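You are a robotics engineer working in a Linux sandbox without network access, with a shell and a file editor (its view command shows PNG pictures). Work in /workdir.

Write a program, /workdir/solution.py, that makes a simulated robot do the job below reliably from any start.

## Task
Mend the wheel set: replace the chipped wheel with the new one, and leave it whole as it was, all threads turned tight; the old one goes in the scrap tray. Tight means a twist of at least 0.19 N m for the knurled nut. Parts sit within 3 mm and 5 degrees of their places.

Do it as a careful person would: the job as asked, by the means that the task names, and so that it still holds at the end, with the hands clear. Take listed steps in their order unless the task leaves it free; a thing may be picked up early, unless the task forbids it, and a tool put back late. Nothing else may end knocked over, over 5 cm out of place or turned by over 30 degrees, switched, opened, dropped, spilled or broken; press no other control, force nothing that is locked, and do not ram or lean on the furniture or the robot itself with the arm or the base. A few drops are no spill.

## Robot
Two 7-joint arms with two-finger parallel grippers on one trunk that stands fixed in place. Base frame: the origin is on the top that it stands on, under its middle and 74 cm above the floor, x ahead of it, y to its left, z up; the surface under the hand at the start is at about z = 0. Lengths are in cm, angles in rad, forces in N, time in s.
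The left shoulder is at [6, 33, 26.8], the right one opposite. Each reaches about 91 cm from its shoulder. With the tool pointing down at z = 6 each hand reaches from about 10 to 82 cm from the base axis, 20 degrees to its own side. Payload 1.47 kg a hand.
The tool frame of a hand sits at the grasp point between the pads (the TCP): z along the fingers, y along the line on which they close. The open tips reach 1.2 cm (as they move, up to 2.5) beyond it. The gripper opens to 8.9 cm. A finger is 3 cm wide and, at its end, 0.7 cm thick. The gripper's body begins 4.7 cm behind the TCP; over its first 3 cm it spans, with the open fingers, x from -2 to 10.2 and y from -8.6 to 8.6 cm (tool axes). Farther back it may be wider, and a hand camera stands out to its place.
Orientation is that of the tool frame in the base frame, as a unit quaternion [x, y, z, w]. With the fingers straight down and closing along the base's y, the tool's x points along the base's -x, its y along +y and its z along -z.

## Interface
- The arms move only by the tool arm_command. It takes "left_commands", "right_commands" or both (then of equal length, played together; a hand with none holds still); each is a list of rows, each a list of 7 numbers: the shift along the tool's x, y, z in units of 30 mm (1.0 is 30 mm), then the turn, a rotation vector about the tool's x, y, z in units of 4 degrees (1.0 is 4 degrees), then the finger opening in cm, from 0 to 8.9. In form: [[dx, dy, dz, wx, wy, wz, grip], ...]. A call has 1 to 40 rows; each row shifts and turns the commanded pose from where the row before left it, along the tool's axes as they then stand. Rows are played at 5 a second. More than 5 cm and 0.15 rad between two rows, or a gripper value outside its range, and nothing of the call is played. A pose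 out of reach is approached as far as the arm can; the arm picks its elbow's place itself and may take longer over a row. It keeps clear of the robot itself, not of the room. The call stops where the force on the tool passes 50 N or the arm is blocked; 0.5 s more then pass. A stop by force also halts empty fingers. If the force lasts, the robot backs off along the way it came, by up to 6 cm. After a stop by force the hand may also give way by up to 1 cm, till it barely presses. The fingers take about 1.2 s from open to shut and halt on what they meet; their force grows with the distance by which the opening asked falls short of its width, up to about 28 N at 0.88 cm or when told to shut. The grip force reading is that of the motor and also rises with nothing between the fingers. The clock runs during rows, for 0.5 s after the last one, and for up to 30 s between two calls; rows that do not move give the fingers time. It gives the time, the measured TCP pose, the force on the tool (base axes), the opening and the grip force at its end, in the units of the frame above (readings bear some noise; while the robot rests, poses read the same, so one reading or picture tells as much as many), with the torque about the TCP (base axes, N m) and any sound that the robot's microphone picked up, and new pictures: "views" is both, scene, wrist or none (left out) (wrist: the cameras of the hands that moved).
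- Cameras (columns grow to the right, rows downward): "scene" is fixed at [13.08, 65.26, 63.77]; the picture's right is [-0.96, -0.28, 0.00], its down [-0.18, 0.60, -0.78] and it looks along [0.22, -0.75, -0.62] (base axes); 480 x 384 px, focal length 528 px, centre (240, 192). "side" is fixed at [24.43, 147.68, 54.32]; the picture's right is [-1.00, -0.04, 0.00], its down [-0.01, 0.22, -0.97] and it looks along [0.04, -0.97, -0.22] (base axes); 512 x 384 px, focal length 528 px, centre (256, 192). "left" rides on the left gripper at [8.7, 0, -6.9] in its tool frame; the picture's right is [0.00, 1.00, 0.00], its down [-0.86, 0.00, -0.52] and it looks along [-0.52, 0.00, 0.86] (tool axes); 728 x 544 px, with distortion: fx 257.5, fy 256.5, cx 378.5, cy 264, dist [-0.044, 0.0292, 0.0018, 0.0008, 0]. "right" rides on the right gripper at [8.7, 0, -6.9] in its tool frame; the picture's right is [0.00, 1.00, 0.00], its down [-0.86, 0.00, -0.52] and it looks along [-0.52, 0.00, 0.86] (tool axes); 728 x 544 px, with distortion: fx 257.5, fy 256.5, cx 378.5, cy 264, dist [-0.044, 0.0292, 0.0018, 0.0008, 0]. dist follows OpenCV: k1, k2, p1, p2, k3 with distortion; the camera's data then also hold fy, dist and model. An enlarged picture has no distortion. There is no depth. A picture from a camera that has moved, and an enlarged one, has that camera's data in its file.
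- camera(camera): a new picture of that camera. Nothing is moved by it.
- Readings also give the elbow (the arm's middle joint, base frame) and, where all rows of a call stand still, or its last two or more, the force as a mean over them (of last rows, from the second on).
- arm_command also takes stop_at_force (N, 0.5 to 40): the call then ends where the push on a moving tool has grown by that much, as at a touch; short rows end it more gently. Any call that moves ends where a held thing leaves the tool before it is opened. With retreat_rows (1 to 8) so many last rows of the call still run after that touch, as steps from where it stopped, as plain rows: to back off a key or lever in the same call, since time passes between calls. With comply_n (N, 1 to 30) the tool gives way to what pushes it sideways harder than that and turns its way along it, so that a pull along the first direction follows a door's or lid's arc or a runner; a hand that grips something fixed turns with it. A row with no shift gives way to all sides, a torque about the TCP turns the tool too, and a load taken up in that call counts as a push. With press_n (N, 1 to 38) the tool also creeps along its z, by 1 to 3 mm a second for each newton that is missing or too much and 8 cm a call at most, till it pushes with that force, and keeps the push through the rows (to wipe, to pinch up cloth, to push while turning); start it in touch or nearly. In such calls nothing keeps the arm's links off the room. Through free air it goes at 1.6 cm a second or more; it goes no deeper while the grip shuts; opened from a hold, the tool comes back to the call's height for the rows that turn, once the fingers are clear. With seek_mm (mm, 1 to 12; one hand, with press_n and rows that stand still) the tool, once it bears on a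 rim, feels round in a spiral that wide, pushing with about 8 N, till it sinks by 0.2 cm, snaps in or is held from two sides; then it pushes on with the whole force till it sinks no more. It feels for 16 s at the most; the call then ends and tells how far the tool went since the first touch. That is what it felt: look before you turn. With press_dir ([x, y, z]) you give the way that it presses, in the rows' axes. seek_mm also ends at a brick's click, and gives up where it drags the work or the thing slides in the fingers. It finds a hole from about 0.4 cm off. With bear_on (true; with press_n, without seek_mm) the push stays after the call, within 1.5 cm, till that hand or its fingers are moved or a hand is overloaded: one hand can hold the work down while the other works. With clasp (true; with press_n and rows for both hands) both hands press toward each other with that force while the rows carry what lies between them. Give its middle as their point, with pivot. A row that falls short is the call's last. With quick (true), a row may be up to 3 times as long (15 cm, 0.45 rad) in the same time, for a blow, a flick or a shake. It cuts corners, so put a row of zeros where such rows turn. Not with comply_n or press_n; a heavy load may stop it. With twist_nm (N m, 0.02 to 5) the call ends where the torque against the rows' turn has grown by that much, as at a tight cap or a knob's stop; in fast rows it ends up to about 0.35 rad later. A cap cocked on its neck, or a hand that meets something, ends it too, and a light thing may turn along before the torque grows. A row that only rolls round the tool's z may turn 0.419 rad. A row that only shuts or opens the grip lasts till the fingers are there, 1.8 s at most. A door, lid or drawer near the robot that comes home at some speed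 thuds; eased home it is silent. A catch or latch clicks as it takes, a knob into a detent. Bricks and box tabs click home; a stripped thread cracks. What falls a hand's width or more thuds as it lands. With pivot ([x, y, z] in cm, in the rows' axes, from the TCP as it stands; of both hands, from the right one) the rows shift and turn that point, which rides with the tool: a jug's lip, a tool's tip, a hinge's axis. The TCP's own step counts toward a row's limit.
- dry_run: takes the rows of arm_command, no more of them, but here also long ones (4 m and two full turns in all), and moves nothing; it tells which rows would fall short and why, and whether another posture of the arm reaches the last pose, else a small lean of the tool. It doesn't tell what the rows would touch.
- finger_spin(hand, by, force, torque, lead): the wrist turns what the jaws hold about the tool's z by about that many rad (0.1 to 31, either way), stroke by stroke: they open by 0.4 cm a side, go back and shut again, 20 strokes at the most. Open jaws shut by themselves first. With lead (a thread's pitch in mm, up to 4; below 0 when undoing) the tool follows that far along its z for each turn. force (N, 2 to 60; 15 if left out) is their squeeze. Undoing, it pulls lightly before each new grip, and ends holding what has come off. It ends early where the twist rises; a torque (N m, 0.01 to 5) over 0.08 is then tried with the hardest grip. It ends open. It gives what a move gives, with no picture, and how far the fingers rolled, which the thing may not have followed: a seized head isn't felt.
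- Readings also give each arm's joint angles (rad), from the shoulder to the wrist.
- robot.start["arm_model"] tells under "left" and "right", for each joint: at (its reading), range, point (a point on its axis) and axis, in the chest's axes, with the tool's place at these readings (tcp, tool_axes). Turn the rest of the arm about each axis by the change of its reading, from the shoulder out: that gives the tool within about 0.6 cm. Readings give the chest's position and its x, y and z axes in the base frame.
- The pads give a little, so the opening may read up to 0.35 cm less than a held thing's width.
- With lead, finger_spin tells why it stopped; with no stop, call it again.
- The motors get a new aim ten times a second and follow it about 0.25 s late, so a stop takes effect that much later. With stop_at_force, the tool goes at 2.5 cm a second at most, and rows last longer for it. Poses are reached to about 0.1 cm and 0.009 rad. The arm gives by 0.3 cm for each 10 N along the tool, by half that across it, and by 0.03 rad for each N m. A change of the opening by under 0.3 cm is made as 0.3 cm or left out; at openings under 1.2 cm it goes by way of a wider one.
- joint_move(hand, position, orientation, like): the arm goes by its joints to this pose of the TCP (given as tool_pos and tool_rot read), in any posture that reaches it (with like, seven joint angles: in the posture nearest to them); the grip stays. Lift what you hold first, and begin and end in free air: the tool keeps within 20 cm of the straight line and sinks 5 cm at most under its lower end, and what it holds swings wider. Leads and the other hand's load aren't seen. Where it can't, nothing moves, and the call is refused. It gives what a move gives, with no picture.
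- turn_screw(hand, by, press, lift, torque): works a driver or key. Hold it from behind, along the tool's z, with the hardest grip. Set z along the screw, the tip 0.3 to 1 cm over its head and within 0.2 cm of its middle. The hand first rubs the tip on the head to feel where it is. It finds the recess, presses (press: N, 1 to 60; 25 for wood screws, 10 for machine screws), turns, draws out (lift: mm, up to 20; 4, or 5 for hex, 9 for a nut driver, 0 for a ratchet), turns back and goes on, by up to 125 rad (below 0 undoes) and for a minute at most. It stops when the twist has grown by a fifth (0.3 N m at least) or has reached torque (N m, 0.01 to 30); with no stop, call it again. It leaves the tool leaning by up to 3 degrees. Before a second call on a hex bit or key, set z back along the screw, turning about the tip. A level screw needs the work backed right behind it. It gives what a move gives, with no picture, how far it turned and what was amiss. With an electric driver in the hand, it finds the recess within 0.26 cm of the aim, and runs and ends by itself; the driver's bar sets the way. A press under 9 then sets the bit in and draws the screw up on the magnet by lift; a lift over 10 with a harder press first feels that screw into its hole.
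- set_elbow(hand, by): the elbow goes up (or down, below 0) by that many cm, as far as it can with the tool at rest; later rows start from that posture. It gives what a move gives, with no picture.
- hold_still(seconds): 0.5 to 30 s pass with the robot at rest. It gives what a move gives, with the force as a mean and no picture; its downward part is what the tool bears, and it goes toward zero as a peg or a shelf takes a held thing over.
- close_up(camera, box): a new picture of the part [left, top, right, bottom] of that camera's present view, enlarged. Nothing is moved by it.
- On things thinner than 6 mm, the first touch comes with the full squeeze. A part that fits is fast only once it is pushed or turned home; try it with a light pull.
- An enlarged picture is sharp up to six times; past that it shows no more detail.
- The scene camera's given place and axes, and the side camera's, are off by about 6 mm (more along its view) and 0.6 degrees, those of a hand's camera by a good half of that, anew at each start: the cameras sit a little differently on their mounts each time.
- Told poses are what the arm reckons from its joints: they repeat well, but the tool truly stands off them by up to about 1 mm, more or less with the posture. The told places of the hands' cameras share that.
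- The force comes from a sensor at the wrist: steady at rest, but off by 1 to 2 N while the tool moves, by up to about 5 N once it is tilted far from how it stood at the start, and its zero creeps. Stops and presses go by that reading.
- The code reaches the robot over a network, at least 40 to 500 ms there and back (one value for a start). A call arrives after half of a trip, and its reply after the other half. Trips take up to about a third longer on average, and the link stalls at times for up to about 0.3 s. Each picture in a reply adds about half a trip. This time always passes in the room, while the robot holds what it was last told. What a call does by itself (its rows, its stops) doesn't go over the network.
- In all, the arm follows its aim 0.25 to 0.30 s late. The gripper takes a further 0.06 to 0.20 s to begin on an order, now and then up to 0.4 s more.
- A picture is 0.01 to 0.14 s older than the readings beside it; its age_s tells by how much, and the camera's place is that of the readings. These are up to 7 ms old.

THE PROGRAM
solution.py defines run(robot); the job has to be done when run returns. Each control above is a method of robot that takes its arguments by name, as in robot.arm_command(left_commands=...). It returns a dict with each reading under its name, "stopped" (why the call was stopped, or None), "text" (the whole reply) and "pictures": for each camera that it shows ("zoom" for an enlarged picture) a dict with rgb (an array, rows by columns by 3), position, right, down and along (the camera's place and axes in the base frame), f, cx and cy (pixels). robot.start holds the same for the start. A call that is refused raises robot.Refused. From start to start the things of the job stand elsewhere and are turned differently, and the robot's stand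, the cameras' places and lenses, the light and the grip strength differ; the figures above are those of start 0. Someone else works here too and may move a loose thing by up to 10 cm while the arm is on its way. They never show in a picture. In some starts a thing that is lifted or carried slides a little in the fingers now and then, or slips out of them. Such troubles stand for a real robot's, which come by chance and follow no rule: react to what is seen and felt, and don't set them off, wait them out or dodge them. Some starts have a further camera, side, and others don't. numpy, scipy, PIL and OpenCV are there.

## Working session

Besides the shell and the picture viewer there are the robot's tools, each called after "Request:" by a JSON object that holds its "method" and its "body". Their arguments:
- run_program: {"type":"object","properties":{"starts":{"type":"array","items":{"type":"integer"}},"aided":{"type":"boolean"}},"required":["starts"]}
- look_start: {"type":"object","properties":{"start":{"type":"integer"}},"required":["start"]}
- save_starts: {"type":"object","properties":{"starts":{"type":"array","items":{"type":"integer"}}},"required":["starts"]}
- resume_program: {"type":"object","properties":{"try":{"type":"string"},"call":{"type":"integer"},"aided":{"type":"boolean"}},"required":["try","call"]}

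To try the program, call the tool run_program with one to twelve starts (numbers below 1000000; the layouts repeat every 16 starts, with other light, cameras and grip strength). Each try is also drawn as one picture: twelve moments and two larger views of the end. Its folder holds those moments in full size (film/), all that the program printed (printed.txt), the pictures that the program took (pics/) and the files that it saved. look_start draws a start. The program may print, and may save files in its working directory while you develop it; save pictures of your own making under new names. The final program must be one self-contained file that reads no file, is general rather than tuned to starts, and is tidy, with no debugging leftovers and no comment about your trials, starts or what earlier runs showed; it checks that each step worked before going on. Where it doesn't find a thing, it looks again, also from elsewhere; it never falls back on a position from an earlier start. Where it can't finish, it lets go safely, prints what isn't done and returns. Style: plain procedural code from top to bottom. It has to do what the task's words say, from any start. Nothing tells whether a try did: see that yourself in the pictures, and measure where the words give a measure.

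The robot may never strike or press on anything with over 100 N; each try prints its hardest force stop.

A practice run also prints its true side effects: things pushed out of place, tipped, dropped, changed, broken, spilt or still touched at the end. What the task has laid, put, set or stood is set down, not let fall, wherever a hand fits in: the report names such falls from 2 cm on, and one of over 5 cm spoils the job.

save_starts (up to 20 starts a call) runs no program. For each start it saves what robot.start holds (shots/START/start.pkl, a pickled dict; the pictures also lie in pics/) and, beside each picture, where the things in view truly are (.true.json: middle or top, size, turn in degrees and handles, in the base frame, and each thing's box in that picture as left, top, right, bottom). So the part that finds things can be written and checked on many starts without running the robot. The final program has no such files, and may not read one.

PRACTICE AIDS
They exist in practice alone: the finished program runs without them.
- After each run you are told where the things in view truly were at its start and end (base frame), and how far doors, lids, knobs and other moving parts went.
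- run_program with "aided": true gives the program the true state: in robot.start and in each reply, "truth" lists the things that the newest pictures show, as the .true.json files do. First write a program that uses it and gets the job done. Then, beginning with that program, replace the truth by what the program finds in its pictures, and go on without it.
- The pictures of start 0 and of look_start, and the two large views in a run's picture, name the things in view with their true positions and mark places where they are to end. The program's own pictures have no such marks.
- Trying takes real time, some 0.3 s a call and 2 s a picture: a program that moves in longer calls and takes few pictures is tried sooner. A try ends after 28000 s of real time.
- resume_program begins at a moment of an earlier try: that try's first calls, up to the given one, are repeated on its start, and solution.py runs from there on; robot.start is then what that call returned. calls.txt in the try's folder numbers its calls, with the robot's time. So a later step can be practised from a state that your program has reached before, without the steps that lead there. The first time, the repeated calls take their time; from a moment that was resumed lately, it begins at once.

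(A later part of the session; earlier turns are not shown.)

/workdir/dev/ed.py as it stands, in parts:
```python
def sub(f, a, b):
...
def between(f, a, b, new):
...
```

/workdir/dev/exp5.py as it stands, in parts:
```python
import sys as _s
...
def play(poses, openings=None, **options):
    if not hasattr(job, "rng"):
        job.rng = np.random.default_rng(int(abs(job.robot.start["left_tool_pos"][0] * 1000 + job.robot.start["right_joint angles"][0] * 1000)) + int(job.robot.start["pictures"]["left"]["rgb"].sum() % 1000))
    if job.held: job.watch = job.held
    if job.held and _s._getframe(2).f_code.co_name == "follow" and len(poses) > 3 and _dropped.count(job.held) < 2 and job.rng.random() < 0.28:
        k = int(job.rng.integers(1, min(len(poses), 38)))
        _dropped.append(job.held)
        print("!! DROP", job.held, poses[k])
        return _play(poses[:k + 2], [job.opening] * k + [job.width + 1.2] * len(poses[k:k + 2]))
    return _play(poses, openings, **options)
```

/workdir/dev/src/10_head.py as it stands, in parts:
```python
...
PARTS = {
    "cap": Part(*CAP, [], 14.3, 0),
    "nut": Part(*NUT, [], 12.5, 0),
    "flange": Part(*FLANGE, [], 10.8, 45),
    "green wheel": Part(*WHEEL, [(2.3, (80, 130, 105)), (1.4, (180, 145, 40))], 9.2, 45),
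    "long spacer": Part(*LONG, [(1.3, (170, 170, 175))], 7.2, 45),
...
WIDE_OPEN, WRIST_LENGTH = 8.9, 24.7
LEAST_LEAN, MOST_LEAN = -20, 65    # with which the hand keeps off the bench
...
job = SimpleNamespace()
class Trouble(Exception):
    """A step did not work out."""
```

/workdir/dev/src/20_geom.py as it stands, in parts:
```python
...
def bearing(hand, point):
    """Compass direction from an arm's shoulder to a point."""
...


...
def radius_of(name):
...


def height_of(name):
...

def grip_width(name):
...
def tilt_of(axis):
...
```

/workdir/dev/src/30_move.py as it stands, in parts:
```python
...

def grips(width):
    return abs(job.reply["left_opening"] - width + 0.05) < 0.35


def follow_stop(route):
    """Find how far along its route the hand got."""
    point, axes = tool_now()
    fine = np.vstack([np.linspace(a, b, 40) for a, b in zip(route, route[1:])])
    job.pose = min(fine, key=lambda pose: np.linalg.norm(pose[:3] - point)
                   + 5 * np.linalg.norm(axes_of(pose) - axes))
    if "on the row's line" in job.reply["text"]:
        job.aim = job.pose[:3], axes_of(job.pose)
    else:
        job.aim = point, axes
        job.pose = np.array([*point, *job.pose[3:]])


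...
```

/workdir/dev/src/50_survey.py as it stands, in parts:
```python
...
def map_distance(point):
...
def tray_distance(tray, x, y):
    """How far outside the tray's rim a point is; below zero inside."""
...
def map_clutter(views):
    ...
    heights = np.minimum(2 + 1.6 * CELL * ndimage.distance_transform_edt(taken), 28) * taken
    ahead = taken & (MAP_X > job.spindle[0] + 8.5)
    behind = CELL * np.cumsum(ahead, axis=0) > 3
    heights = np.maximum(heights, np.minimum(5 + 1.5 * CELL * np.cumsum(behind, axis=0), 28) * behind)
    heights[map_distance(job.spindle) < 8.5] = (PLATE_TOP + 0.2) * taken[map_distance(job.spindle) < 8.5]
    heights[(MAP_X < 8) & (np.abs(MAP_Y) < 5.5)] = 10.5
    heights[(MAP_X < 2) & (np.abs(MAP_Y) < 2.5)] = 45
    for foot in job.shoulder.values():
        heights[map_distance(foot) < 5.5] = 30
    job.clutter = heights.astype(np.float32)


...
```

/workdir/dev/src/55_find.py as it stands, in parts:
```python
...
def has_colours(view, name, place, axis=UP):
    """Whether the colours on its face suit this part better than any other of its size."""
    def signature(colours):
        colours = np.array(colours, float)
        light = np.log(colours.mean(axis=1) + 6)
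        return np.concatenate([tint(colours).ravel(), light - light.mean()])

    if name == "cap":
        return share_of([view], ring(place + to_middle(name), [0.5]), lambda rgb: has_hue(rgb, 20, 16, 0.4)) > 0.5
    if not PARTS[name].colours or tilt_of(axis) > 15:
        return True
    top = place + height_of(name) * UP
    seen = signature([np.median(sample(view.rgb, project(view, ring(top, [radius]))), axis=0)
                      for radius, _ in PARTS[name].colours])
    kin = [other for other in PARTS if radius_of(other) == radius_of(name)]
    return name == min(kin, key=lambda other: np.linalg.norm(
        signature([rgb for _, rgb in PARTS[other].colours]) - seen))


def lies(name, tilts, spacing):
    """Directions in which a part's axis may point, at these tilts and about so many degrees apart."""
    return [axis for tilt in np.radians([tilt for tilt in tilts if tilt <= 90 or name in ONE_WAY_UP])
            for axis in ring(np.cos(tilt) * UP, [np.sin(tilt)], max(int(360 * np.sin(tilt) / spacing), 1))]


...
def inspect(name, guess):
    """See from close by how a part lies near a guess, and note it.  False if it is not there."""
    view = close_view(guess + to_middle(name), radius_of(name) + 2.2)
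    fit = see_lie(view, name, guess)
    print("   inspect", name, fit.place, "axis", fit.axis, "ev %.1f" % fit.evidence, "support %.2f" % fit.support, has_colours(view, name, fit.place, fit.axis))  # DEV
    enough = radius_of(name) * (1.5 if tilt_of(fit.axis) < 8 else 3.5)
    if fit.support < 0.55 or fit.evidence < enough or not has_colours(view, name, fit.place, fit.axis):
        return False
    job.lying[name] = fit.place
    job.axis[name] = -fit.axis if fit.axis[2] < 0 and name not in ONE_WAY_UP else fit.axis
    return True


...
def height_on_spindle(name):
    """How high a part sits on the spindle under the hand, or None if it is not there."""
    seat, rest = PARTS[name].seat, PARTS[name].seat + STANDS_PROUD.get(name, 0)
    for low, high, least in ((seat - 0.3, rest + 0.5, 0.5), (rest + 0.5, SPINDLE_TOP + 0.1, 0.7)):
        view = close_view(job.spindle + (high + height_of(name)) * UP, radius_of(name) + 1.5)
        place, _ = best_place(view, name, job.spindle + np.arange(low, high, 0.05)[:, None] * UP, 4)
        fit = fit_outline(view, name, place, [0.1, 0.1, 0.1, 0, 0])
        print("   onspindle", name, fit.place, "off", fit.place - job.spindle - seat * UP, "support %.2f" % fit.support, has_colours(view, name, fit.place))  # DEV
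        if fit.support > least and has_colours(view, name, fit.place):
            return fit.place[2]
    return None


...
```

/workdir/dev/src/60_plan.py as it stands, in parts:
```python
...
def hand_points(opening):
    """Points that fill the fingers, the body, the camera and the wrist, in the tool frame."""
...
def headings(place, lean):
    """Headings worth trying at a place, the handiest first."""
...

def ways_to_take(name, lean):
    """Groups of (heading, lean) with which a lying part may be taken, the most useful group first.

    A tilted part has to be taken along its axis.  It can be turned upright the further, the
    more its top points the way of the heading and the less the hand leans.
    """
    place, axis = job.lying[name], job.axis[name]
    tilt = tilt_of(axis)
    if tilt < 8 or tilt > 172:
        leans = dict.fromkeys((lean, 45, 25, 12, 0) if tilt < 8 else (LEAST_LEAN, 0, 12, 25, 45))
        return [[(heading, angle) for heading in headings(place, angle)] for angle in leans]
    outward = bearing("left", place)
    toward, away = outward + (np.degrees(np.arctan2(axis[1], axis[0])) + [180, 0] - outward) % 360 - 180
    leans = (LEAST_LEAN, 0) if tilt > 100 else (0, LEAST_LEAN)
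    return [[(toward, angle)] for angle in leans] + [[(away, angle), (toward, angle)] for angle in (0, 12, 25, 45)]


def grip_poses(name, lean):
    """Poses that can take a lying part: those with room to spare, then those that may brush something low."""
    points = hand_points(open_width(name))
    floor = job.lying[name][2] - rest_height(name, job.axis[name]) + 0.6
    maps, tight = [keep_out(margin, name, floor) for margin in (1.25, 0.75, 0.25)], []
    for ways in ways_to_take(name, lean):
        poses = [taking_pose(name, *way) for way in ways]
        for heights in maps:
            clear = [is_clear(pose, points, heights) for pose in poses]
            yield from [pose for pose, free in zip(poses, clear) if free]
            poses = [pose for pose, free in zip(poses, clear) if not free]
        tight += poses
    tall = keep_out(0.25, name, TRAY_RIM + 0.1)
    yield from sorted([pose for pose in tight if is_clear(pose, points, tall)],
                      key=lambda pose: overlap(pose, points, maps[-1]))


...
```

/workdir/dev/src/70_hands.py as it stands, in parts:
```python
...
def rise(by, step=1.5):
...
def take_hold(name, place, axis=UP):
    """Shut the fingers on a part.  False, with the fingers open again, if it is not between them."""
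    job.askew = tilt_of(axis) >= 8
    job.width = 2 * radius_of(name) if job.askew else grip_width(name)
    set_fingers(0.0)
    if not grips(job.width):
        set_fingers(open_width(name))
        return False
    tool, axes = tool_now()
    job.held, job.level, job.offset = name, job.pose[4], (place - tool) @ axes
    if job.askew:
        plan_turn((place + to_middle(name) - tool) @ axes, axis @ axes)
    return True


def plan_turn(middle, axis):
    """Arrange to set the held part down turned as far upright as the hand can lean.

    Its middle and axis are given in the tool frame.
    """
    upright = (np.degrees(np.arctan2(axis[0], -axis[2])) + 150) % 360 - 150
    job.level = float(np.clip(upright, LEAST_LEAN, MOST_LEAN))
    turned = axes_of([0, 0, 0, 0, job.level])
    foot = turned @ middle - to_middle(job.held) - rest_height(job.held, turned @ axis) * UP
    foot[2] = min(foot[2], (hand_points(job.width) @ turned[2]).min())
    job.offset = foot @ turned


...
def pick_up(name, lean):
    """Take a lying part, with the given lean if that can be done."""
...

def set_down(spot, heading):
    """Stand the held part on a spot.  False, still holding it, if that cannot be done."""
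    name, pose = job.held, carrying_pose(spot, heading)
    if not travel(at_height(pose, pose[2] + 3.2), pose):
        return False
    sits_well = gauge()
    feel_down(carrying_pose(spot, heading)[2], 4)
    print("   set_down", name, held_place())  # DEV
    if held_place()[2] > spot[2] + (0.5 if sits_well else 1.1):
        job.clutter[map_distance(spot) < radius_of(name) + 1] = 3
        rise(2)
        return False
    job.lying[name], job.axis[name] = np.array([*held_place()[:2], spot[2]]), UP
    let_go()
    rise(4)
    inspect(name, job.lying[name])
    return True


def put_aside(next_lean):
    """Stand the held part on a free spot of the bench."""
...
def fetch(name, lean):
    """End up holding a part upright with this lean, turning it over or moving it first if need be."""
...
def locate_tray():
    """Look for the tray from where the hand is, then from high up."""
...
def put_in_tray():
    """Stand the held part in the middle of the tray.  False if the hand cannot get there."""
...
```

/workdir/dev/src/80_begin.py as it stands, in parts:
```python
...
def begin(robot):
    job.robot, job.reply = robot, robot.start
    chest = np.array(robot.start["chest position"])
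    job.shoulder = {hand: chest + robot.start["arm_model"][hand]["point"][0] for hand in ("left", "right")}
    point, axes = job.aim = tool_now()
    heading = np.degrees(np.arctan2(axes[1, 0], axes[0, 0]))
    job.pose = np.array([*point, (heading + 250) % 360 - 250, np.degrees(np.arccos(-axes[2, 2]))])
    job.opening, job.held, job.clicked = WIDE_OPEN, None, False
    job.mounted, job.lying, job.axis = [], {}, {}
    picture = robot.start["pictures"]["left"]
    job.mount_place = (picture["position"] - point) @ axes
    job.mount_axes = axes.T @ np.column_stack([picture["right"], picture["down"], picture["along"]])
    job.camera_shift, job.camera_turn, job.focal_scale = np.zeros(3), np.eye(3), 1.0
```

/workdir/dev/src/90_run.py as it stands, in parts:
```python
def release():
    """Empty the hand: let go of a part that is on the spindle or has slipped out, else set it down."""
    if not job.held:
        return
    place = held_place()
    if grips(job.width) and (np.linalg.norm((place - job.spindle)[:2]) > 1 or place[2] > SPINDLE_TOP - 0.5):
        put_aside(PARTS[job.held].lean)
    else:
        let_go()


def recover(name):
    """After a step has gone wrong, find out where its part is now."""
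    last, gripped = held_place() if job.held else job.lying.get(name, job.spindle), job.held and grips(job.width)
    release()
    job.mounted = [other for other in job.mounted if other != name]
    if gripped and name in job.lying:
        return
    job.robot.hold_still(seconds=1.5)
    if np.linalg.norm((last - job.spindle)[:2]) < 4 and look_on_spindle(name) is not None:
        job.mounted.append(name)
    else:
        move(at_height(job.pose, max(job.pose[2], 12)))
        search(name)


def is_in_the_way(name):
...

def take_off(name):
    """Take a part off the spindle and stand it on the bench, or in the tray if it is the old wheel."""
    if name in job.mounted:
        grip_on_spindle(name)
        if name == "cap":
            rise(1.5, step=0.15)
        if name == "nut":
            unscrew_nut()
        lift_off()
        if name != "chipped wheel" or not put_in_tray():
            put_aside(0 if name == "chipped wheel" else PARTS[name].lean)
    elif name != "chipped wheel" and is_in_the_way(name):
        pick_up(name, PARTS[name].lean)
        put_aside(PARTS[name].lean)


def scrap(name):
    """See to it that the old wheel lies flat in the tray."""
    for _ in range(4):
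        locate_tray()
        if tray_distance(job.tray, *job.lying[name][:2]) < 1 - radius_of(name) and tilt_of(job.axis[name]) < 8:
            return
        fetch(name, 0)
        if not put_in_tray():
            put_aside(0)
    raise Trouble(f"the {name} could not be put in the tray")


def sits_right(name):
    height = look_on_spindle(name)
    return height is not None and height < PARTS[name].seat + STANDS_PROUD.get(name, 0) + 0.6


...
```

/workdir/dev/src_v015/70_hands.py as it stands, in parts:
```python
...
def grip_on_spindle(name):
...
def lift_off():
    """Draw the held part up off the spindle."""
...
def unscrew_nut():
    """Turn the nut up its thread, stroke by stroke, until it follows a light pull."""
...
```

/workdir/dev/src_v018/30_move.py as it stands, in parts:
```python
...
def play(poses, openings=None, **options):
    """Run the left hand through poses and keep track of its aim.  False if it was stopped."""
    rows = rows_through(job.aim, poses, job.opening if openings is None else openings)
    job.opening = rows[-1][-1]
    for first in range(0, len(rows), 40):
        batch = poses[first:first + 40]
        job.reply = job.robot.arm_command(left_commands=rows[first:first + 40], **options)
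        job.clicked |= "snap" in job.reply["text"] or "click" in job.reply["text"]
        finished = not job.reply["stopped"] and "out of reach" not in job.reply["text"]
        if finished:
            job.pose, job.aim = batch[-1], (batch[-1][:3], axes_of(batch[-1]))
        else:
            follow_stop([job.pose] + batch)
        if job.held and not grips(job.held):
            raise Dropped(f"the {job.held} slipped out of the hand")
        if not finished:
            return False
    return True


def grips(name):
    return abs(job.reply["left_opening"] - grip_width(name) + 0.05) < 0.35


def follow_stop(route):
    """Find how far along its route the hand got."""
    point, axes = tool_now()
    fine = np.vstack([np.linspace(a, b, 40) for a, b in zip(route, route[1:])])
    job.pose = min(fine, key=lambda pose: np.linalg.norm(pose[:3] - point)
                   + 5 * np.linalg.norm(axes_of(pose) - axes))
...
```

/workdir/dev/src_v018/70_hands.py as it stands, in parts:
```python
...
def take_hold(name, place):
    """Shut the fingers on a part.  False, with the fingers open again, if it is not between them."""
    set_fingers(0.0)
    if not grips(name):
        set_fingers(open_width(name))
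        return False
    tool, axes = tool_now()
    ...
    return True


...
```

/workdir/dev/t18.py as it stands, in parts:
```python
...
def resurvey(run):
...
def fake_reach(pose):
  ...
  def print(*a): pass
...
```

```bash
cd /workdir/dev; grep -n "job.width\|grips(" src/*.py; cat > e1.py <<'EOF'
from ed import *
# A
between('55_find.py', '    kin = [other for other', '\n\ndef lies', '''    count = len(PARTS[name].colours)
    rivals = {other: signature([rgb for _, rgb in part.colours[-count:]]) for other, part in PARTS.items()
              if len(part.colours) >= count
              and (radius_of(other) == radius_of(name) or abs(part.seat + height_of(other) - PARTS[name].seat) < 0.1)}
    return name == min(rivals, key=lambda other: np.linalg.norm(rivals[other] - seen))
''')
sub('55_find.py', '"""Whether the colours on its face suit this part better than any other of its size."""',
 '"""Whether the colours on its face suit this part better than any of its size, or the one it sits on."""')
sub('55_find.py', 'rest + 0.5, 0.5), (rest', 'rest + 0.5, 0.45), (rest')
# B
between('55_find.py', '    enough = radius_of', '        return False\n    job.lying', '''    if fit.support < 0.5 or fit.evidence < 1.5 * radius_of(name) or not has_colours(view, name, fit.place, fit.axis):
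''')
# C
between('30_move.py', 'def grips(width):', 'def follow_stop', '''def grips(name):
    """Whether the fingers are shut on a part.  One that lies askew may be held across any width."""
    opening = job.reply["left_opening"]
    if job.askew:
        return 0.6 < opening < 2 * radius_of(name) + 0.6 and job.reply["left_gripper_force"] > 8
    return abs(opening - grip_width(name) + 0.05) < 0.35


''')
sub('30_move.py', 'not grips(job.width)', 'not grips(job.held)')
sub('70_hands.py', '''    job.width = 2 * radius_of(name) if job.askew else grip_width(name)
''', '')
sub('70_hands.py', 'if not grips(job.width):', 'if not grips(name):')
between('70_hands.py', '    upright = (np', '    turned = ', '''    if abs(axis[1]) < 0.3:
        upright = (np.degrees(np.arctan2(axis[0], -axis[2])) + 150) % 360 - 150
        job.level = float(np.clip(upright, LEAST_LEAN, MOST_LEAN))
''')
sub('70_hands.py', 'hand_points(job.width)', 'hand_points(job.reply["left_opening"])')
sub('90_run.py', 'if grips(job.width) and', 'if grips(job.held) and')
sub('90_run.py', 'job.held and grips(job.width)', 'job.held and grips(job.held)')
between('60_plan.py', 'def ways_to_take', 'def grip_poses', '''def ways_to_take(name, lean):
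    """Groups of (heading, lean) with which a lying part may be taken, the most useful group first.

    A tilted part is best taken along its axis.  It can be turned upright the further, the more
    its top points the way of the heading and the less the hand leans.  Taken in any other way
    it can at least be moved to a place with more room.
    """
    place, axis = job.lying[name], job.axis[name]
    tilt = tilt_of(axis)
    leans = (lean, 45, 25, 12, 0, LEAST_LEAN) if tilt < 8 else (LEAST_LEAN, 0, 12, 25, 45)
    any_way = [[(heading, angle) for heading in headings(place, angle)] for angle in dict.fromkeys(leans)]
    if tilt < 8 or tilt > 172:
        return any_way
    outward = bearing("left", place)
    toward, away = outward + (np.degrees(np.arctan2(axis[1], axis[0])) + [180, 0] - outward) % 360 - 180
    across = [(heading + 90 - outward + 180) % 360 - 180 + outward for heading in (toward, away)]
    return ([[(toward, angle)] for angle in ((LEAST_LEAN, 0) if tilt > 100 else (0, LEAST_LEAN))]
            + [[(away, angle), (toward, angle)] for angle in (0, 12, 25, 45)]
            + [list(product(across, (0, 25, LEAST_LEAN, 45)))] + any_way)


''')
# D
sub('50_survey.py', 'heights[map_distance(foot) < 5.5] = 30', 'heights[map_distance(foot) < 7.9] = 30')
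# E
between('90_run.py', 'def take_off(name):', 'def sits_right', '''def take_off(name):
    """Take a part off the spindle and stand it on the bench, or in the tray if it is the old wheel."""
    if name in job.mounted:
        grip_on_spindle(name)
        if name == "cap":
            rise(1.5, step=0.15)
        if name == "nut":
            unscrew_nut()
        lift_off()
        if name != "chipped wheel" or not put_in_tray():
            put_aside(0 if name == "chipped wheel" else PARTS[name].lean)
    elif name != "chipped wheel" and is_in_the_way(name):
        pick_up(name, PARTS[name].lean)
        put_aside(PARTS[name].lean)


def scrap(name):
    """See to it that the old wheel has been set down in the tray and lies flat there."""
    for _ in range(4):
        locate_tray()
        if (tray_distance(job.tray, *job.lying[name][:2]) < 1 - radius_of(name) and tilt_of(job.axis[name]) < 8
                and (job.scrapped or not any(map(np.any, grip_poses(name, 0))))):
            return
        fetch(name, 0)
        if not put_in_tray():
            put_aside(0)
    raise Trouble(f"the {name} could not be put in the tray")


''')
sub('70_hands.py', '''set_down(spot, heading):
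            return True
    return False
''', '''set_down(spot, heading):
            job.scrapped = True
            return True
    return False
''')
sub('80_begin.py', "job.opening, job.held, job.clicked = WIDE_OPEN, None, False", "job.opening, job.held, job.clicked, job.scrapped = WIDE_OPEN, None, False, False")
sub('90_run.py', "not any(map(np.any, grip_poses(name, 0)))", "next(grip_poses(name, 0), None) is None")
EOF
python3 e1.py; rm e1.py; sed -i 's/job.width + 1.2/job.reply["left_opening"] + 1.2/' exp5.py; cd ..; cat > dev/t21.py <<'EOF'
import sys,re; sys.path.insert(0,'/workdir/dev')
exec(open('/workdir/dev/t18.py').read().split("if __name__")[0])
import builtins,itertools
for run in sys.argv[1:]:
    resurvey(run); job.mounted=[]
    P=list(itertools.islice(grip_poses('new wheel',45),8))
    builtins.print(run[-9:],job.lying['new wheel'],[(int(p[3]),int(p[4]),fake_reach(p)) for p in P])
EOF
python3 dev/t21.py runs/021_start0 runs/021_start3 runs/021_start7 runs/021_start11 runs/018_start60 | grep -v '^  ' | sed 's/np.True_/T/g; s/np.False_/F/g'
```

```text
src/30_move.py:44:        if job.held and not grips(job.width):
src/30_move.py:51:def grips(width):
src/70_hands.py:17:    job.width = 2 * radius_of(name) if job.askew else grip_width(name)
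src/70_hands.py:19:    if not grips(job.width):
src/70_hands.py:38:    foot[2] = min(foot[2], (hand_points(job.width) @ turned[2]).min())
src/90_run.py:6:    if grips(job.width) and (np.linalg.norm((place - job.spindle)[:2]) > 1 or place[2] > SPINDLE_TOP - 0.5):
src/90_run.py:14:    last, gripped = held_place() if job.held else job.lying.get(name, job.spindle), job.held and grips(job.width)
21_start0 [ 11.75 -22.4    0.  ] [(-159, 45, T), (-104, 45, T), (35, -20, T), (85, -20, T), (65, -20, T)]
21_start3 [ 13.05 -23.3    0.  ] [(-157, 45, T), (-147, 45, T), (37, -20, T), (67, -20, T), (87, -20, T)]
21_start7 [  8.55 -14.1    0.  ] [(-201, 45, T), (-221, 45, T), (-201, 25, T), (-221, 25, T), (-121, 25, T), (-181, 25, T), (-206, 12, T), (-86, 12, F)]
1_start11 [ 22.2 -24.7   0. ] [(-189, 45, T), (-209, 45, F), (-129, 45, T), (-149, 45, T), (-169, 45, T), (-139, 45, T), (-39, 45, T), (-109, 25, T)]
8_start60 [  8.  -17.1   0. ] [(-122, 45, T), (-182, 45, T), (-122, 25, T), (-142, 25, T), (-162, 25, T), (-132, 25, T), (-152, 25, T), (-107, 25, T)]
```

```bash
cd /workdir; ls dev dev/src runs; wc -l dev/src/*.py; cat dev/build.sh; cat dev/exp5.py
```

```text
dev:
base.py
build.sh
ed.py
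exp1.py
exp2.py
exp3.py
exp4.py
exp5.py
fk.py
good_v018.py
lg.sh
lib.py
mont.py
off.py
pp.sh
src
src_v015
src_v016
src_v018
stat.py
t1.py
t10.py
t11.py
t12.py
t13.py
t14.py
t15.py
t16.py
t17.py
t18.py
t19.py
t2.py
t20.py
t21.py
t3.py
t4.py
t5.py
t6.py
t7.py
t8.py
t9.py
wrap.py

dev/src:
10_head.py
20_geom.py
30_move.py
40_see.py
50_survey.py
55_find.py
60_plan.py
70_hands.py
75_spindle.py
80_begin.py
90_run.py

runs:
002_start2
003_start10
004_start0
005_start0
006_start0
007_start0
008_start0
009_start0
010_start0
011_start10
012_start10
013_start10
014_start17
014_start21
014_start23
015_start17
015_start21
015_start23
015_start26
016_start33
016_start37
016_start39
016_start42
017_start1
017_start11
017_start4
018_start49
018_start53
018_start55
018_start59
018_start60
018_start62
019_start0
019_start1
020_start59
020_start67
020_start71
020_start72
020_start75
020_start77
020_start78
020_start83
021_start0
021_start11
021_start3
021_start5
021_start7
021_start8
   57 dev/src/10_head.py
   96 dev/src/20_geom.py
  133 dev/src/30_move.py
  189 dev/src/40_see.py
  218 dev/src/50_survey.py
  201 dev/src/55_find.py
  165 dev/src/60_plan.py
  155 dev/src/70_hands.py
  176 dev/src/75_spindle.py
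   17 dev/src/80_begin.py
  123 dev/src/90_run.py
 1530 total
cd /workdir; cat dev/src/*.py "$@" dev/wrap.py > solution.py; python3 -m pyflakes solution.py 2>/dev/null | grep -v redefinition; python3 -c "import ast;ast.parse(open('/workdir/solution.py').read())"
import sys as _s
_play = play
_dropped = []
def play(poses, openings=None, **options):
    if not hasattr(job, "rng"):
        job.rng = np.random.default_rng(int(abs(job.robot.start["left_tool_pos"][0] * 1000 + job.robot.start["right_joint angles"][0] * 1000)) + int(job.robot.start["pictures"]["left"]["rgb"].sum() % 1000))
    if job.held: job.watch = job.held
    if job.held and _s._getframe(2).f_code.co_name == "follow" and len(poses) > 3 and _dropped.count(job.held) < 2 and job.rng.random() < 0.28:
        k = int(job.rng.integers(1, min(len(poses), 38)))
        _dropped.append(job.held)
        print("!! DROP", job.held, poses[k])
        return _play(poses[:k + 2], [job.opening] * k + [job.reply["left_opening"] + 1.2] * len(poses[k:k + 2]))
    return _play(poses, openings, **options)
```

```bash
cd /workdir; cat dev/src/10*.py dev/src/2*.py
```

```text
"""Mend the wheel set: strip the spindle, scrap the chipped wheel, and rebuild with the new one.

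The left arm does the work and sees through its own hand camera; the right arm waits aside.
Lengths are in cm.  A hand pose is [x, y, z, heading, lean]: the TCP, the compass direction in
degrees in which the fingers point, and their lean from straight down.  The place of a part is
the point half its height below its middle, which is the middle of its underside when it is upright.
"""
from collections import namedtuple
from itertools import product
from types import SimpleNamespace

import cv2
import numpy as np
from scipy import ndimage, optimize
from scipy.spatial.transform import Rotation

# body: stacked cylinders (radius, from, to); rings: edges that show as circles (radius, height);
# colours: (radius, RGB) on a face, to tell parts of one size apart;
# seat: height of the underside on the spindle; lean: how the hand takes it there.
Part = namedtuple("Part", "body rings colours seat lean")
CAP = [(0.95, 0.0, 1.48)], [(0.95, 1.48), (0.95, 0.0), (0.6, 0.0)]
NUT = [(1.1, 0.0, 0.48), (1.8, 0.48, 1.6)], [(1.75, 1.6), (0.74, 1.6), (1.78, 0.48), (1.05, 0.0), (0.74, 0.0)]
FLANGE = [(2.0, 0.0, 0.6), (1.4, 0.6, 1.6)], [(1.36, 1.6), (0.9, 1.6), (1.4, 0.6), (1.96, 0.6), (1.96, 0.0), (0.9, 0.0)]
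WHEEL = [(2.8, 0.0, 1.6)], list(product((2.77, 1.81, 0.94), (0.0, 1.6)))
LONG, SHORT = [([(1.6, 0.0, height)], list(product((1.56, 0.9), (0.0, height)))) for height in (2.0, 1.2)]
PARTS = {
    "cap": Part(*CAP, [], 14.3, 0),
    "nut": Part(*NUT, [], 12.5, 0),
    "flange": Part(*FLANGE, [], 10.8, 45),
    "green wheel": Part(*WHEEL, [(2.3, (80, 130, 105)), (1.4, (180, 145, 40))], 9.2, 45),
    "long spacer": Part(*LONG, [(1.3, (170, 170, 175))], 7.2, 45),
    "white wheel": Part(*WHEEL, [(2.3, (175, 170, 160)), (1.4, (50, 75, 135))], 5.6, 45),
    "short spacer": Part(*SHORT, [(1.3, (190, 145, 50))], 4.4, 45),
    "chipped wheel": Part(*WHEEL, [(2.3, (135, 80, 90)), (1.4, (90, 82, 70))], 2.8, 45),
    "new wheel": Part(*WHEEL, [(2.3, (190, 100, 125)), (1.4, (190, 175, 160))], 2.8, 45),
}
ONE_WAY_UP = ("cap", "nut", "flange")
STANDS_PROUD = {"nut": 1.05, "cap": 0.15}    # over its seat, until it is turned or pressed home
SPINDLE_TOP, SPINDLE_RADIUS, PLATE_TOP = 15.4, 0.8, 1.2
THREAD_START, THREAD_RADIUS, THREAD_PITCH = 12.4, 0.6, 0.175
TIGHT, WELL_TIGHT = 0.19, 0.32    # N m
TRAY_HALF, TRAY_RIM, TRAY_FLOOR = (6.5, 7.5), 2.8, 0.4
WIDE_OPEN, WRIST_LENGTH = 8.9, 24.7
LEAST_LEAN, MOST_LEAN = -20, 65    # with which the hand keeps off the bench
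OVERVIEWS = np.array([(28, 8, 33, -160, 30), (26, -4, 33, -20, 15), (21, -12, 33, -90, 30), (30, -22, 33, -130, 30)], float)

UP = np.array([0.0, 0.0, 1.0])
CELL = 0.25
MAP_X, MAP_Y = np.meshgrid(np.arange(-20, 70, CELL), np.arange(-60, 50, CELL), indexing="ij")

job = SimpleNamespace()


class Trouble(Exception):
    """A step did not work out."""


# ---------------------------------------------------------------- geometry

def axes_of(pose):
    """The tool's axes, as columns, at a hand pose."""
    heading, lean = np.radians(pose[3:5])
    level = np.array([np.cos(heading), np.sin(heading), 0.0])
    z = np.sin(lean) * level - np.cos(lean) * UP
    x = np.cos(lean) * level + np.sin(lean) * UP
    return np.column_stack([x, np.cross(z, x), z])


def at_height(pose, z):
    return np.array([pose[0], pose[1], z, pose[3], pose[4]])


def bearing(hand, point):
    """Compass direction from an arm's shoulder to a point."""
    shoulder = job.shoulder[hand]
    return np.degrees(np.arctan2(point[1] - shoulder[1], point[0] - shoulder[0]))


def tip_reach(opening):
    """How far the finger tips stand beyond the TCP."""
    return np.interp(opening, [0, 2, 3.2, 4, 5.6, 7, 8.9], [2.5, 2.47, 2.38, 2.3, 2.05, 1.75, 1.2])


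def radius_of(name):
    return max(PARTS[name].body)[0]


def height_of(name):
    return PARTS[name].body[-1][2]


def grip_width(name):
    return 2 * PARTS[name].body[-1][0]


def open_width(name):
    return 2 * radius_of(name) + 1.7


def to_middle(name):
    return height_of(name) / 2 * UP


def tilt_of(axis):
    return np.degrees(np.arccos(np.clip(axis[2], -1, 1)))


def rest_height(name, axis):
    """The height of a part's place when it lies on the bench with its axis in this direction."""
    half = height_of(name) / 2
    return max(radius * np.hypot(*axis[:2]) - (z - half) * axis[2]
               for radius, *ends in PARTS[name].body for z in ends) - half


def ring(place, radii, count=24):
    angles = np.linspace(0, 2 * np.pi, count, endpoint=False)
    out = np.column_stack([np.cos(angles), np.sin(angles), 0 * angles])
    return np.vstack([place + radius * out for radius in radii])


def grip_pose(name, place, heading, lean):
    """The pose that takes an upright part by its uppermost cylinder, as deep as its support allows."""
    pose = np.array([*place, heading, lean], float)
    ahead = np.array([np.cos(np.radians(heading)), np.sin(np.radians(heading)), 0.0])
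    shoulder = max([high for radius, _, high in PARTS[name].body if 2 * radius > grip_width(name)], default=0)
    rise = shoulder + 0.15 + 1.5 * abs(np.sin(np.radians(lean)))
    pose[:3] += rise * UP + 0.9 * lean / 45 * ahead - tip_reach(grip_width(name)) * axes_of(pose)[:, 2]
    return pose


def askew_pose(name, place, axis, heading, lean):
    """The pose that takes a part that is not upright across its widest cylinder."""
    radius, low, high = max(PARTS[name].body)
    middle = place + to_middle(name) + (low + high - height_of(name)) / 2 * axis
    room = middle[2] - (place[2] - rest_height(name, axis)) - 0.12
    aside = lean / 50
    depth = (room - (1.5 - abs(aside)) * abs(np.sin(np.radians(lean)))) / np.cos(np.radians(lean))
    pose = np.array([*middle, heading, lean], float)
    pose[:3] += axes_of(pose) @ [aside, 0, min(depth, 0.8) - tip_reach(2 * radius)]
    return pose


def hand_boxes(opening):
    """Boxes (low corner, high corner) in the tool frame that enclose fingers and body."""
    pad, tip = opening / 2, tip_reach(opening)
    finger = [((-1.5, pad, tip - 1.5), (1.5, pad + 0.8, tip)),
              ((-1.5, pad, tip - 4.2), (1.5, pad + 1.5, tip - 1.2)),
              ((-1.3, pad - 0.3, tip - 5.8), (1.3, pad + 2.8, tip - 4.2)),
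              ((-0.9, max(pad - 2, 0), tip - 9.5), (0.9, min(pad + 4.9, 8.8), tip - 5.8))]
    mirrored = [((a[0], -b[1], a[2]), (b[0], -a[1], b[2])) for a, b in finger]
    return np.array(finger + mirrored + [((-2.3, -4.9, -12.0), (3.0, 4.9, -4.7))])
```

```bash
cd /workdir; cat dev/src/30*.py dev/src/40*.py
```

```text
# ---------------------------------------------------------------- moving

def tool_now(hand="left"):
    return (np.array(job.reply[hand + "_tool_pos"], float),
            Rotation.from_quat(job.reply[hand + "_tool_rot"]).as_matrix())


def force():
    return np.array(job.reply["left_force"], float)


def twist():
    return job.reply["left_ft_torque"][2]


def waypoints(start, end, step, turn=6.5):
    count = max(np.linalg.norm(end[:3] - start[:3]) / step, np.linalg.norm(end[3:] - start[3:]) / turn, 1)
    return list(np.linspace(start, end, int(np.ceil(count)) + 1)[1:])


def rows_through(aim, poses, openings):
    """The rows of arm_command that lead from the commanded pose through these poses."""
    rows, (point, axes) = [], aim
    for pose, opening in zip(poses, np.broadcast_to(openings, len(poses))):
        turn = Rotation.from_matrix(axes.T @ axes_of(pose)).as_rotvec(degrees=True)
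        rows.append(np.round([*((pose[:3] - point) @ axes / 3), *(turn / 4), opening], 7).tolist())
        point, axes = pose[:3], axes_of(pose)
    return rows


def play(poses, openings=None, **options):
    """Run the left hand through poses and keep track of its aim.  False if it was stopped."""
    rows = rows_through(job.aim, poses, job.opening if openings is None else openings)
    job.opening = rows[-1][-1]
    for first in range(0, len(rows), 40):
        batch = poses[first:first + 40]
        job.reply = job.robot.arm_command(left_commands=rows[first:first + 40], **options)
        job.clicked |= "snap" in job.reply["text"] or "click" in job.reply["text"]
        finished = not job.reply["stopped"] and "out of reach" not in job.reply["text"]
        if finished:
            job.pose, job.aim = batch[-1], (batch[-1][:3], axes_of(batch[-1]))
        else:
            follow_stop([job.pose] + batch)
        if job.held and not grips(job.held):
            raise Trouble(f"the {job.held} slipped out of the hand")
        if not finished:
            return False
    return True


def grips(name):
    """Whether the fingers are shut on a part.  One that lies askew may be held across any width."""
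    opening = job.reply["left_opening"]
    if job.askew:
        return 0.6 < opening < 2 * radius_of(name) + 0.6 and job.reply["left_gripper_force"] > 8
    return abs(opening - grip_width(name) + 0.05) < 0.35


def follow_stop(route):
    """Find how far along its route the hand got."""
    point, axes = tool_now()
    fine = np.vstack([np.linspace(a, b, 40) for a, b in zip(route, route[1:])])
    job.pose = min(fine, key=lambda pose: np.linalg.norm(pose[:3] - point)
                   + 5 * np.linalg.norm(axes_of(pose) - axes))
    if "on the row's line" in job.reply["text"]:
        job.aim = job.pose[:3], axes_of(job.pose)
    else:
        job.aim = point, axes
        job.pose = np.array([*point, *job.pose[3:]])


def move(*targets, step=3.5, **options):
    """Go straight from target to target.  False if the hand was stopped."""
    poses = [job.pose]
    for target in targets:
        poses += waypoints(poses[-1], np.array(target, float), step)
    return play(poses[1:], **options)


def trim_aim():
    """In free air the readings show how far the record of the aim has drifted."""
    (point, axes), (aim_point, aim_axes) = tool_now(), job.aim
    turn = Rotation.from_matrix(aim_axes.T @ axes).as_rotvec()
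    job.aim = (aim_point + 0.4 * (point - aim_point),
               aim_axes @ Rotation.from_rotvec(0.4 * turn).as_matrix())


def follow(route):
    """Move through free air, then bring the elbow back up if it has swung out sideways.

    False, with the hand raised a little, if the arm was stopped on its way.
    """
    route = [pose for pose, before in zip(route, [job.pose] + route) if np.abs(pose - before).max() > 1e-6]
    if route and not move(*route):
        move(at_height(job.pose, job.pose[2] + 3))
        return False
    point, axes = tool_now()
    wrist = point - WRIST_LENGTH * axes[:, 2] - job.shoulder["left"]
    elbow = job.reply["left_elbow"] - job.shoulder["left"]
    if abs(np.cross(wrist, elbow)[2]) > 6 * np.linalg.norm(wrist[:2]):
        job.reply = job.robot.set_elbow(hand="left", by=20)
    trim_aim()
    return True


def set_fingers(opening):
    job.opening = opening
    job.reply = job.robot.arm_command(left_commands=[[0, 0, 0, 0, 0, 0, float(opening)]])


def in_reach(*targets):
    """Whether the arm can go straight from target to target, tried in as fine steps as a call allows."""
    for stretch in np.arange(1, 8, 0.5):
        poses = [pose for start, end in zip((job.pose,) + targets, targets)
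                 for pose in waypoints(start, end, 3.5 * stretch, 6.5 * stretch)]
        if len(poses) <= 40:
            break
    rows = rows_through(job.aim, poses, job.opening)
    return "every row is in reach" in job.robot.dry_run(left_commands=rows)["text"]


def park_right_arm():
    """Take the right arm up and out to its own side, with its upper arm turned away from the work."""
    point, axes = tool_now("right")
    aside = np.array([*(job.shoulder["right"][:2] + [-18, -47]), 45, -90, 0])
    lift = (aside[2] - point[2]) / 6 * UP @ axes / 3
    job.robot.arm_command(right_commands=[[*lift, 0, 0, 0, WIDE_OPEN]] * 6)
    job.reply = job.robot.joint_move(hand="right", position=aside[:3].tolist(),
                                     orientation=Rotation.from_matrix(axes_of(aside)).as_quat().tolist(),
                                     like=[-2.85, 0.57, 1.54, 1.1, -0.62, 1.94, 0.0])
    print("   parked", job.reply["right_joint angles"], job.reply["right_tool_pos"])  # DEV


# ---------------------------------------------------------------- pictures

def make_view(picture, opening):
    """A hand camera picture, free of distortion, with the camera's corrected place."""
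    matrix = np.array([[picture["f"], 0, picture["cx"]],
                       [0, picture.get("fy", picture["f"]), picture["cy"]], [0, 0, 1]])
    rgb = np.ascontiguousarray(picture["rgb"], np.float32)
    filled = np.ones(rgb.shape[:2], np.float32)
    if "dist" in picture:
        rgb, filled = [cv2.undistort(image, matrix, np.array(picture["dist"], float)) for image in (rgb, filled)]
    matrix[:2, :2] *= job.focal_scale
    told = np.column_stack([picture["right"], picture["down"], picture["along"]])
    tool_axes = told @ job.mount_axes.T
    return SimpleNamespace(
        rgb=rgb, filled=ndimage.minimum_filter(filled, 9, mode="constant"), matrix=matrix,
        position=picture["position"] + told @ job.camera_shift, axes=told @ job.camera_turn,
        tool=picture["position"] - tool_axes @ job.mount_place, tool_axes=tool_axes,
        opening=opening, slopes={})


def project(view, points):
    local = (points - view.position) @ view.axes
    flat = local[..., :2] / np.maximum(local[..., 2:], 0.1)
    return flat * np.diag(view.matrix)[:2] + view.matrix[:2, 2]


def on_plane(view, pixel, z):
    """The point at height z that shows at this pixel."""
    ray = view.axes @ np.linalg.solve(view.matrix, [pixel[0], pixel[1], 1.0])
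    return view.position + ray * (z - view.position[2]) / min(ray[2], -1e-3)


def sample(image, pixels):
    """The image's values at any array of pixel positions."""
    flat = pixels.reshape(-1, 2).astype(np.float32)
    padded = np.resize(flat, (len(flat) // 1000 + 1, 1000, 2))
    values = cv2.remap(image, padded, None, cv2.INTER_LINEAR, borderMode=cv2.BORDER_REPLICATE)
    return values.reshape(-1, *image.shape[2:])[:len(flat)].reshape(pixels.shape[:-1] + image.shape[2:])


def in_sight(view, points, margin=0.0):
    """Which points lie in the picture and are not hidden by the hand."""
    seen = sample(view.filled, project(view, points)) > 0.99
    eye = (view.position - view.tool) @ view.tool_axes
    rays = (points - view.position) @ view.tool_axes + 1e-9
    for low, high in hand_boxes(view.opening):
        a, b = (low - margin - eye) / rays, (high + margin - eye) / rays
        enter, leave = np.minimum(a, b).max(axis=-1), np.maximum(a, b).min(axis=-1)
        seen &= (enter > leave) | (enter > 1) | (leave < 0)
    return seen


def behind_cylinder(eye, points, radius, low, high):
    """Which points a cylinder round the z axis hides from an eye."""
    rays = points - eye + 1e-9
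    enter, leave = np.sort([np.clip((z - eye[2]) / rays[..., 2], 0, 1) for z in (high, low)], axis=0)
    nearest = -(rays[..., :2] @ eye[:2]) / (rays[..., :2] ** 2).sum(-1)
    passing = eye[:2] + np.clip(nearest, enter, leave)[..., None] * rays[..., :2]
    return (leave - enter > 0.001) & (np.linalg.norm(passing, axis=-1) < radius)


def edges_in_sight(view, points):
    """Which points are hidden neither by the hand nor by the spindle."""
    eye, around = view.position - job.spindle, points - job.spindle
    return (in_sight(view, points, 0.03) & ~behind_cylinder(eye, around, SPINDLE_RADIUS, 0, THREAD_START)
            & ~behind_cylinder(eye, around, THREAD_RADIUS, THREAD_START, SPINDLE_TOP))


def outline(name, eye, axis, count):
    """Points and tangents of the edges that a part shows to an eye, all taken from the part's middle."""
    part = PARTS[name]
    turn = Rotation.from_euler("yz", [np.radians(tilt_of(axis)), np.arctan2(axis[1], axis[0])]).as_matrix()
    eye = eye @ turn + to_middle(name)
    points = [ring(height * UP, [radius], count) for radius, height in part.rings]
    tangents = [np.cross(UP, ring(0, [1], count))] * len(points)
    for radius, low, high in part.body:
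        if np.hypot(*eye[:2]) > 3 * radius:
            spread = np.arccos(radius / np.hypot(*eye[:2]))
            for side in np.arctan2(eye[1], eye[0]) + np.array([-spread, spread]):
                levels = np.linspace(low, high, int(count * (high - low) / 9) + 3)[1:-1, None]
                points.append(radius * np.array([np.cos(side), np.sin(side), 0]) + levels * UP)
                tangents.append(np.tile(UP, (len(levels), 1)))
    points, tangents = np.vstack(points), np.vstack(tangents)
    shown = ~np.any([behind_cylinder(eye, points, radius - 0.06, *ends) for radius, *ends in part.body], axis=0)
    return (points[shown] - to_middle(name)) @ turn.T, tangents[shown] @ turn.T


def edge_normals(view, points, tangents):
    along = project(view, points + 0.01 * tangents) - project(view, points)
    return along[..., ::-1] * [1, -1] / np.linalg.norm(along, axis=-1, keepdims=True)


def colour_slopes(view, blur):
    """Horizontal and vertical derivative of each colour, with dark tones stretched."""
    if blur not in view.slopes:
        image = cv2.GaussianBlur(np.sqrt(view.rgb + 4), (0, 0), blur)
        view.slopes[blur] = [cv2.Sobel(image, cv2.CV_32F, *order) * blur / 8 for order in ((1, 0), (0, 1))]
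    return view.slopes[blur]


def edge_strength(slopes, pixels, normals):
    """How clearly an edge with the given normal runs through each pixel, and how steep it is."""
    du, dv = sample(slopes[0], pixels), sample(slopes[1], pixels)
    across = np.linalg.norm(du * normals[..., :1] + dv * normals[..., 1:], axis=-1)
    along = np.linalg.norm(du * normals[..., 1:] - dv * normals[..., :1], axis=-1)
    steep = np.maximum(across - 1.5 * along, 0)
    return steep / (across + 0.12), steep


def best_place(view, name, places, blur, axis=UP):
    """Of many places, the one where the picture shows the part's outline best, and that score."""
    middles = places + to_middle(name)
    middle = middles.mean(axis=0)
    points, tangents = outline(name, view.position - middle, axis, 36)
    shown = edges_in_sight(view, middle + points)
    if shown.sum() < 12:
        return places.mean(axis=0), 0.0
    normals = edge_normals(view, middle + points[shown], tangents[shown])
    pixels = project(view, middles[:, None] + points[shown])
    scores = edge_strength(colour_slopes(view, blur), pixels, normals)[0].mean(axis=1)
    return places[scores.argmax()], scores.max()


def fit_outline(view, name, place, slack, axis=UP):
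    """Refine a part's place and axis on the edges nearest to its outline.

    slack gives the freedom in x, y, z and in the two tilts (rad), the one about the tool's y first.
    The support of a fit is the share of its outline that lies on edges; its evidence is the length
    of those edges, less that of the missing ones.
    """
    middle = place + to_middle(name)
    scale = view.matrix[0, 0] / np.linalg.norm(middle - view.position)
    slopes = colour_slopes(view, max(0.8, 0.018 * scale))
    points, tangents = outline(name, view.position - middle, axis, 60)
    shown = edges_in_sight(view, middle + points)
    if shown.sum() < 20:
        return SimpleNamespace(place=place, axis=axis, support=0.0, evidence=0.0)
    points, slack = points[shown], np.maximum(slack, 1e-4)
    normals = edge_normals(view, middle + points, tangents[shown])
    across = np.cross(axis, view.tool_axes[:, 1] + 1e-6 * view.tool_axes[:, 0])
    hinges = np.array([np.cross(across, axis), across]) / np.linalg.norm(across)

    def pixels_at(change):
        return project(view, middle + change[:3] + Rotation.from_rotvec(change[3:] @ hinges).apply(points))

    change = np.zeros(5)
    for window in (0.16, 0.12, 0.08, 0.06, 0.05, 0.05):
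        window = max(window * scale, 1.5)
        steps = np.linspace(-window, window, 41)
        pixels = pixels_at(change)
        clear, steep = edge_strength(slopes, pixels[:, None] + steps[:, None] * normals[:, None],
                                     normals[:, None])
        peaks = steep * (steep == ndimage.maximum_filter1d(steep, 7, axis=1))
        peaks[:, [0, -1]] = 0
        pick = (np.sqrt(peaks) * np.exp(-(steps / window) ** 2)).argmax(axis=1)
        weight = clear[np.arange(len(pick)), pick] * (pick > 0)
        rates = np.column_stack([((pixels_at(change + 0.01 * unit) - pixels) * normals).sum(-1) / 0.01
                                 for unit in np.eye(5)])
        step = np.zeros(5)
        for _ in range(5):
            miss = (steps[pick] - rates @ step) / window
            trust = weight ** 2 / (1 + (3 * miss) ** 2) / window ** 2
            step = np.linalg.solve(rates.T * trust @ rates + np.diag(slack ** -2.0),
                                   rates.T * trust @ steps[pick] - change / slack ** 2)
        change += step
    hit = (weight > 0.3) & (np.abs(miss) < 0.6)
    found, missing = [len(np.unique(np.round(pixels[which] / (0.25 * scale)), axis=0)) / 4 for which in (hit, ~hit)]
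    return SimpleNamespace(place=place + change[:3], axis=Rotation.from_rotvec(change[3:] @ hinges).apply(axis),
                           support=hit.mean(), evidence=found - missing)


def full_view():
    return make_view(job.robot.camera(camera="left")["pictures"]["left"], job.reply["left_opening"])


def close_view(point, half_width):
    """An enlarged picture that reaches half_width above and below a point."""
    tool, axes = tool_now()
    camera = axes @ job.mount_axes
    local = (point - tool - axes @ job.mount_place) @ camera - job.camera_shift
    lens = job.robot.start["pictures"]["left"]
    size = np.array(lens["rgb"].shape[1::-1])
    half = np.clip(lens["f"] * half_width / local[2] * np.linalg.norm(local) / local[2], 45, size[1] / 2 - 2)
    half = np.array([half * size[0] / size[1], half])
    middle = np.clip(lens["f"] * local[:2] / local[2] + [lens["cx"], lens["cy"]], half, size - half)
    box = [int(v) for v in (*(middle - half), *(middle + half))]
    return make_view(job.robot.close_up(camera="left", box=box)["pictures"]["zoom"], job.reply["left_opening"])
```

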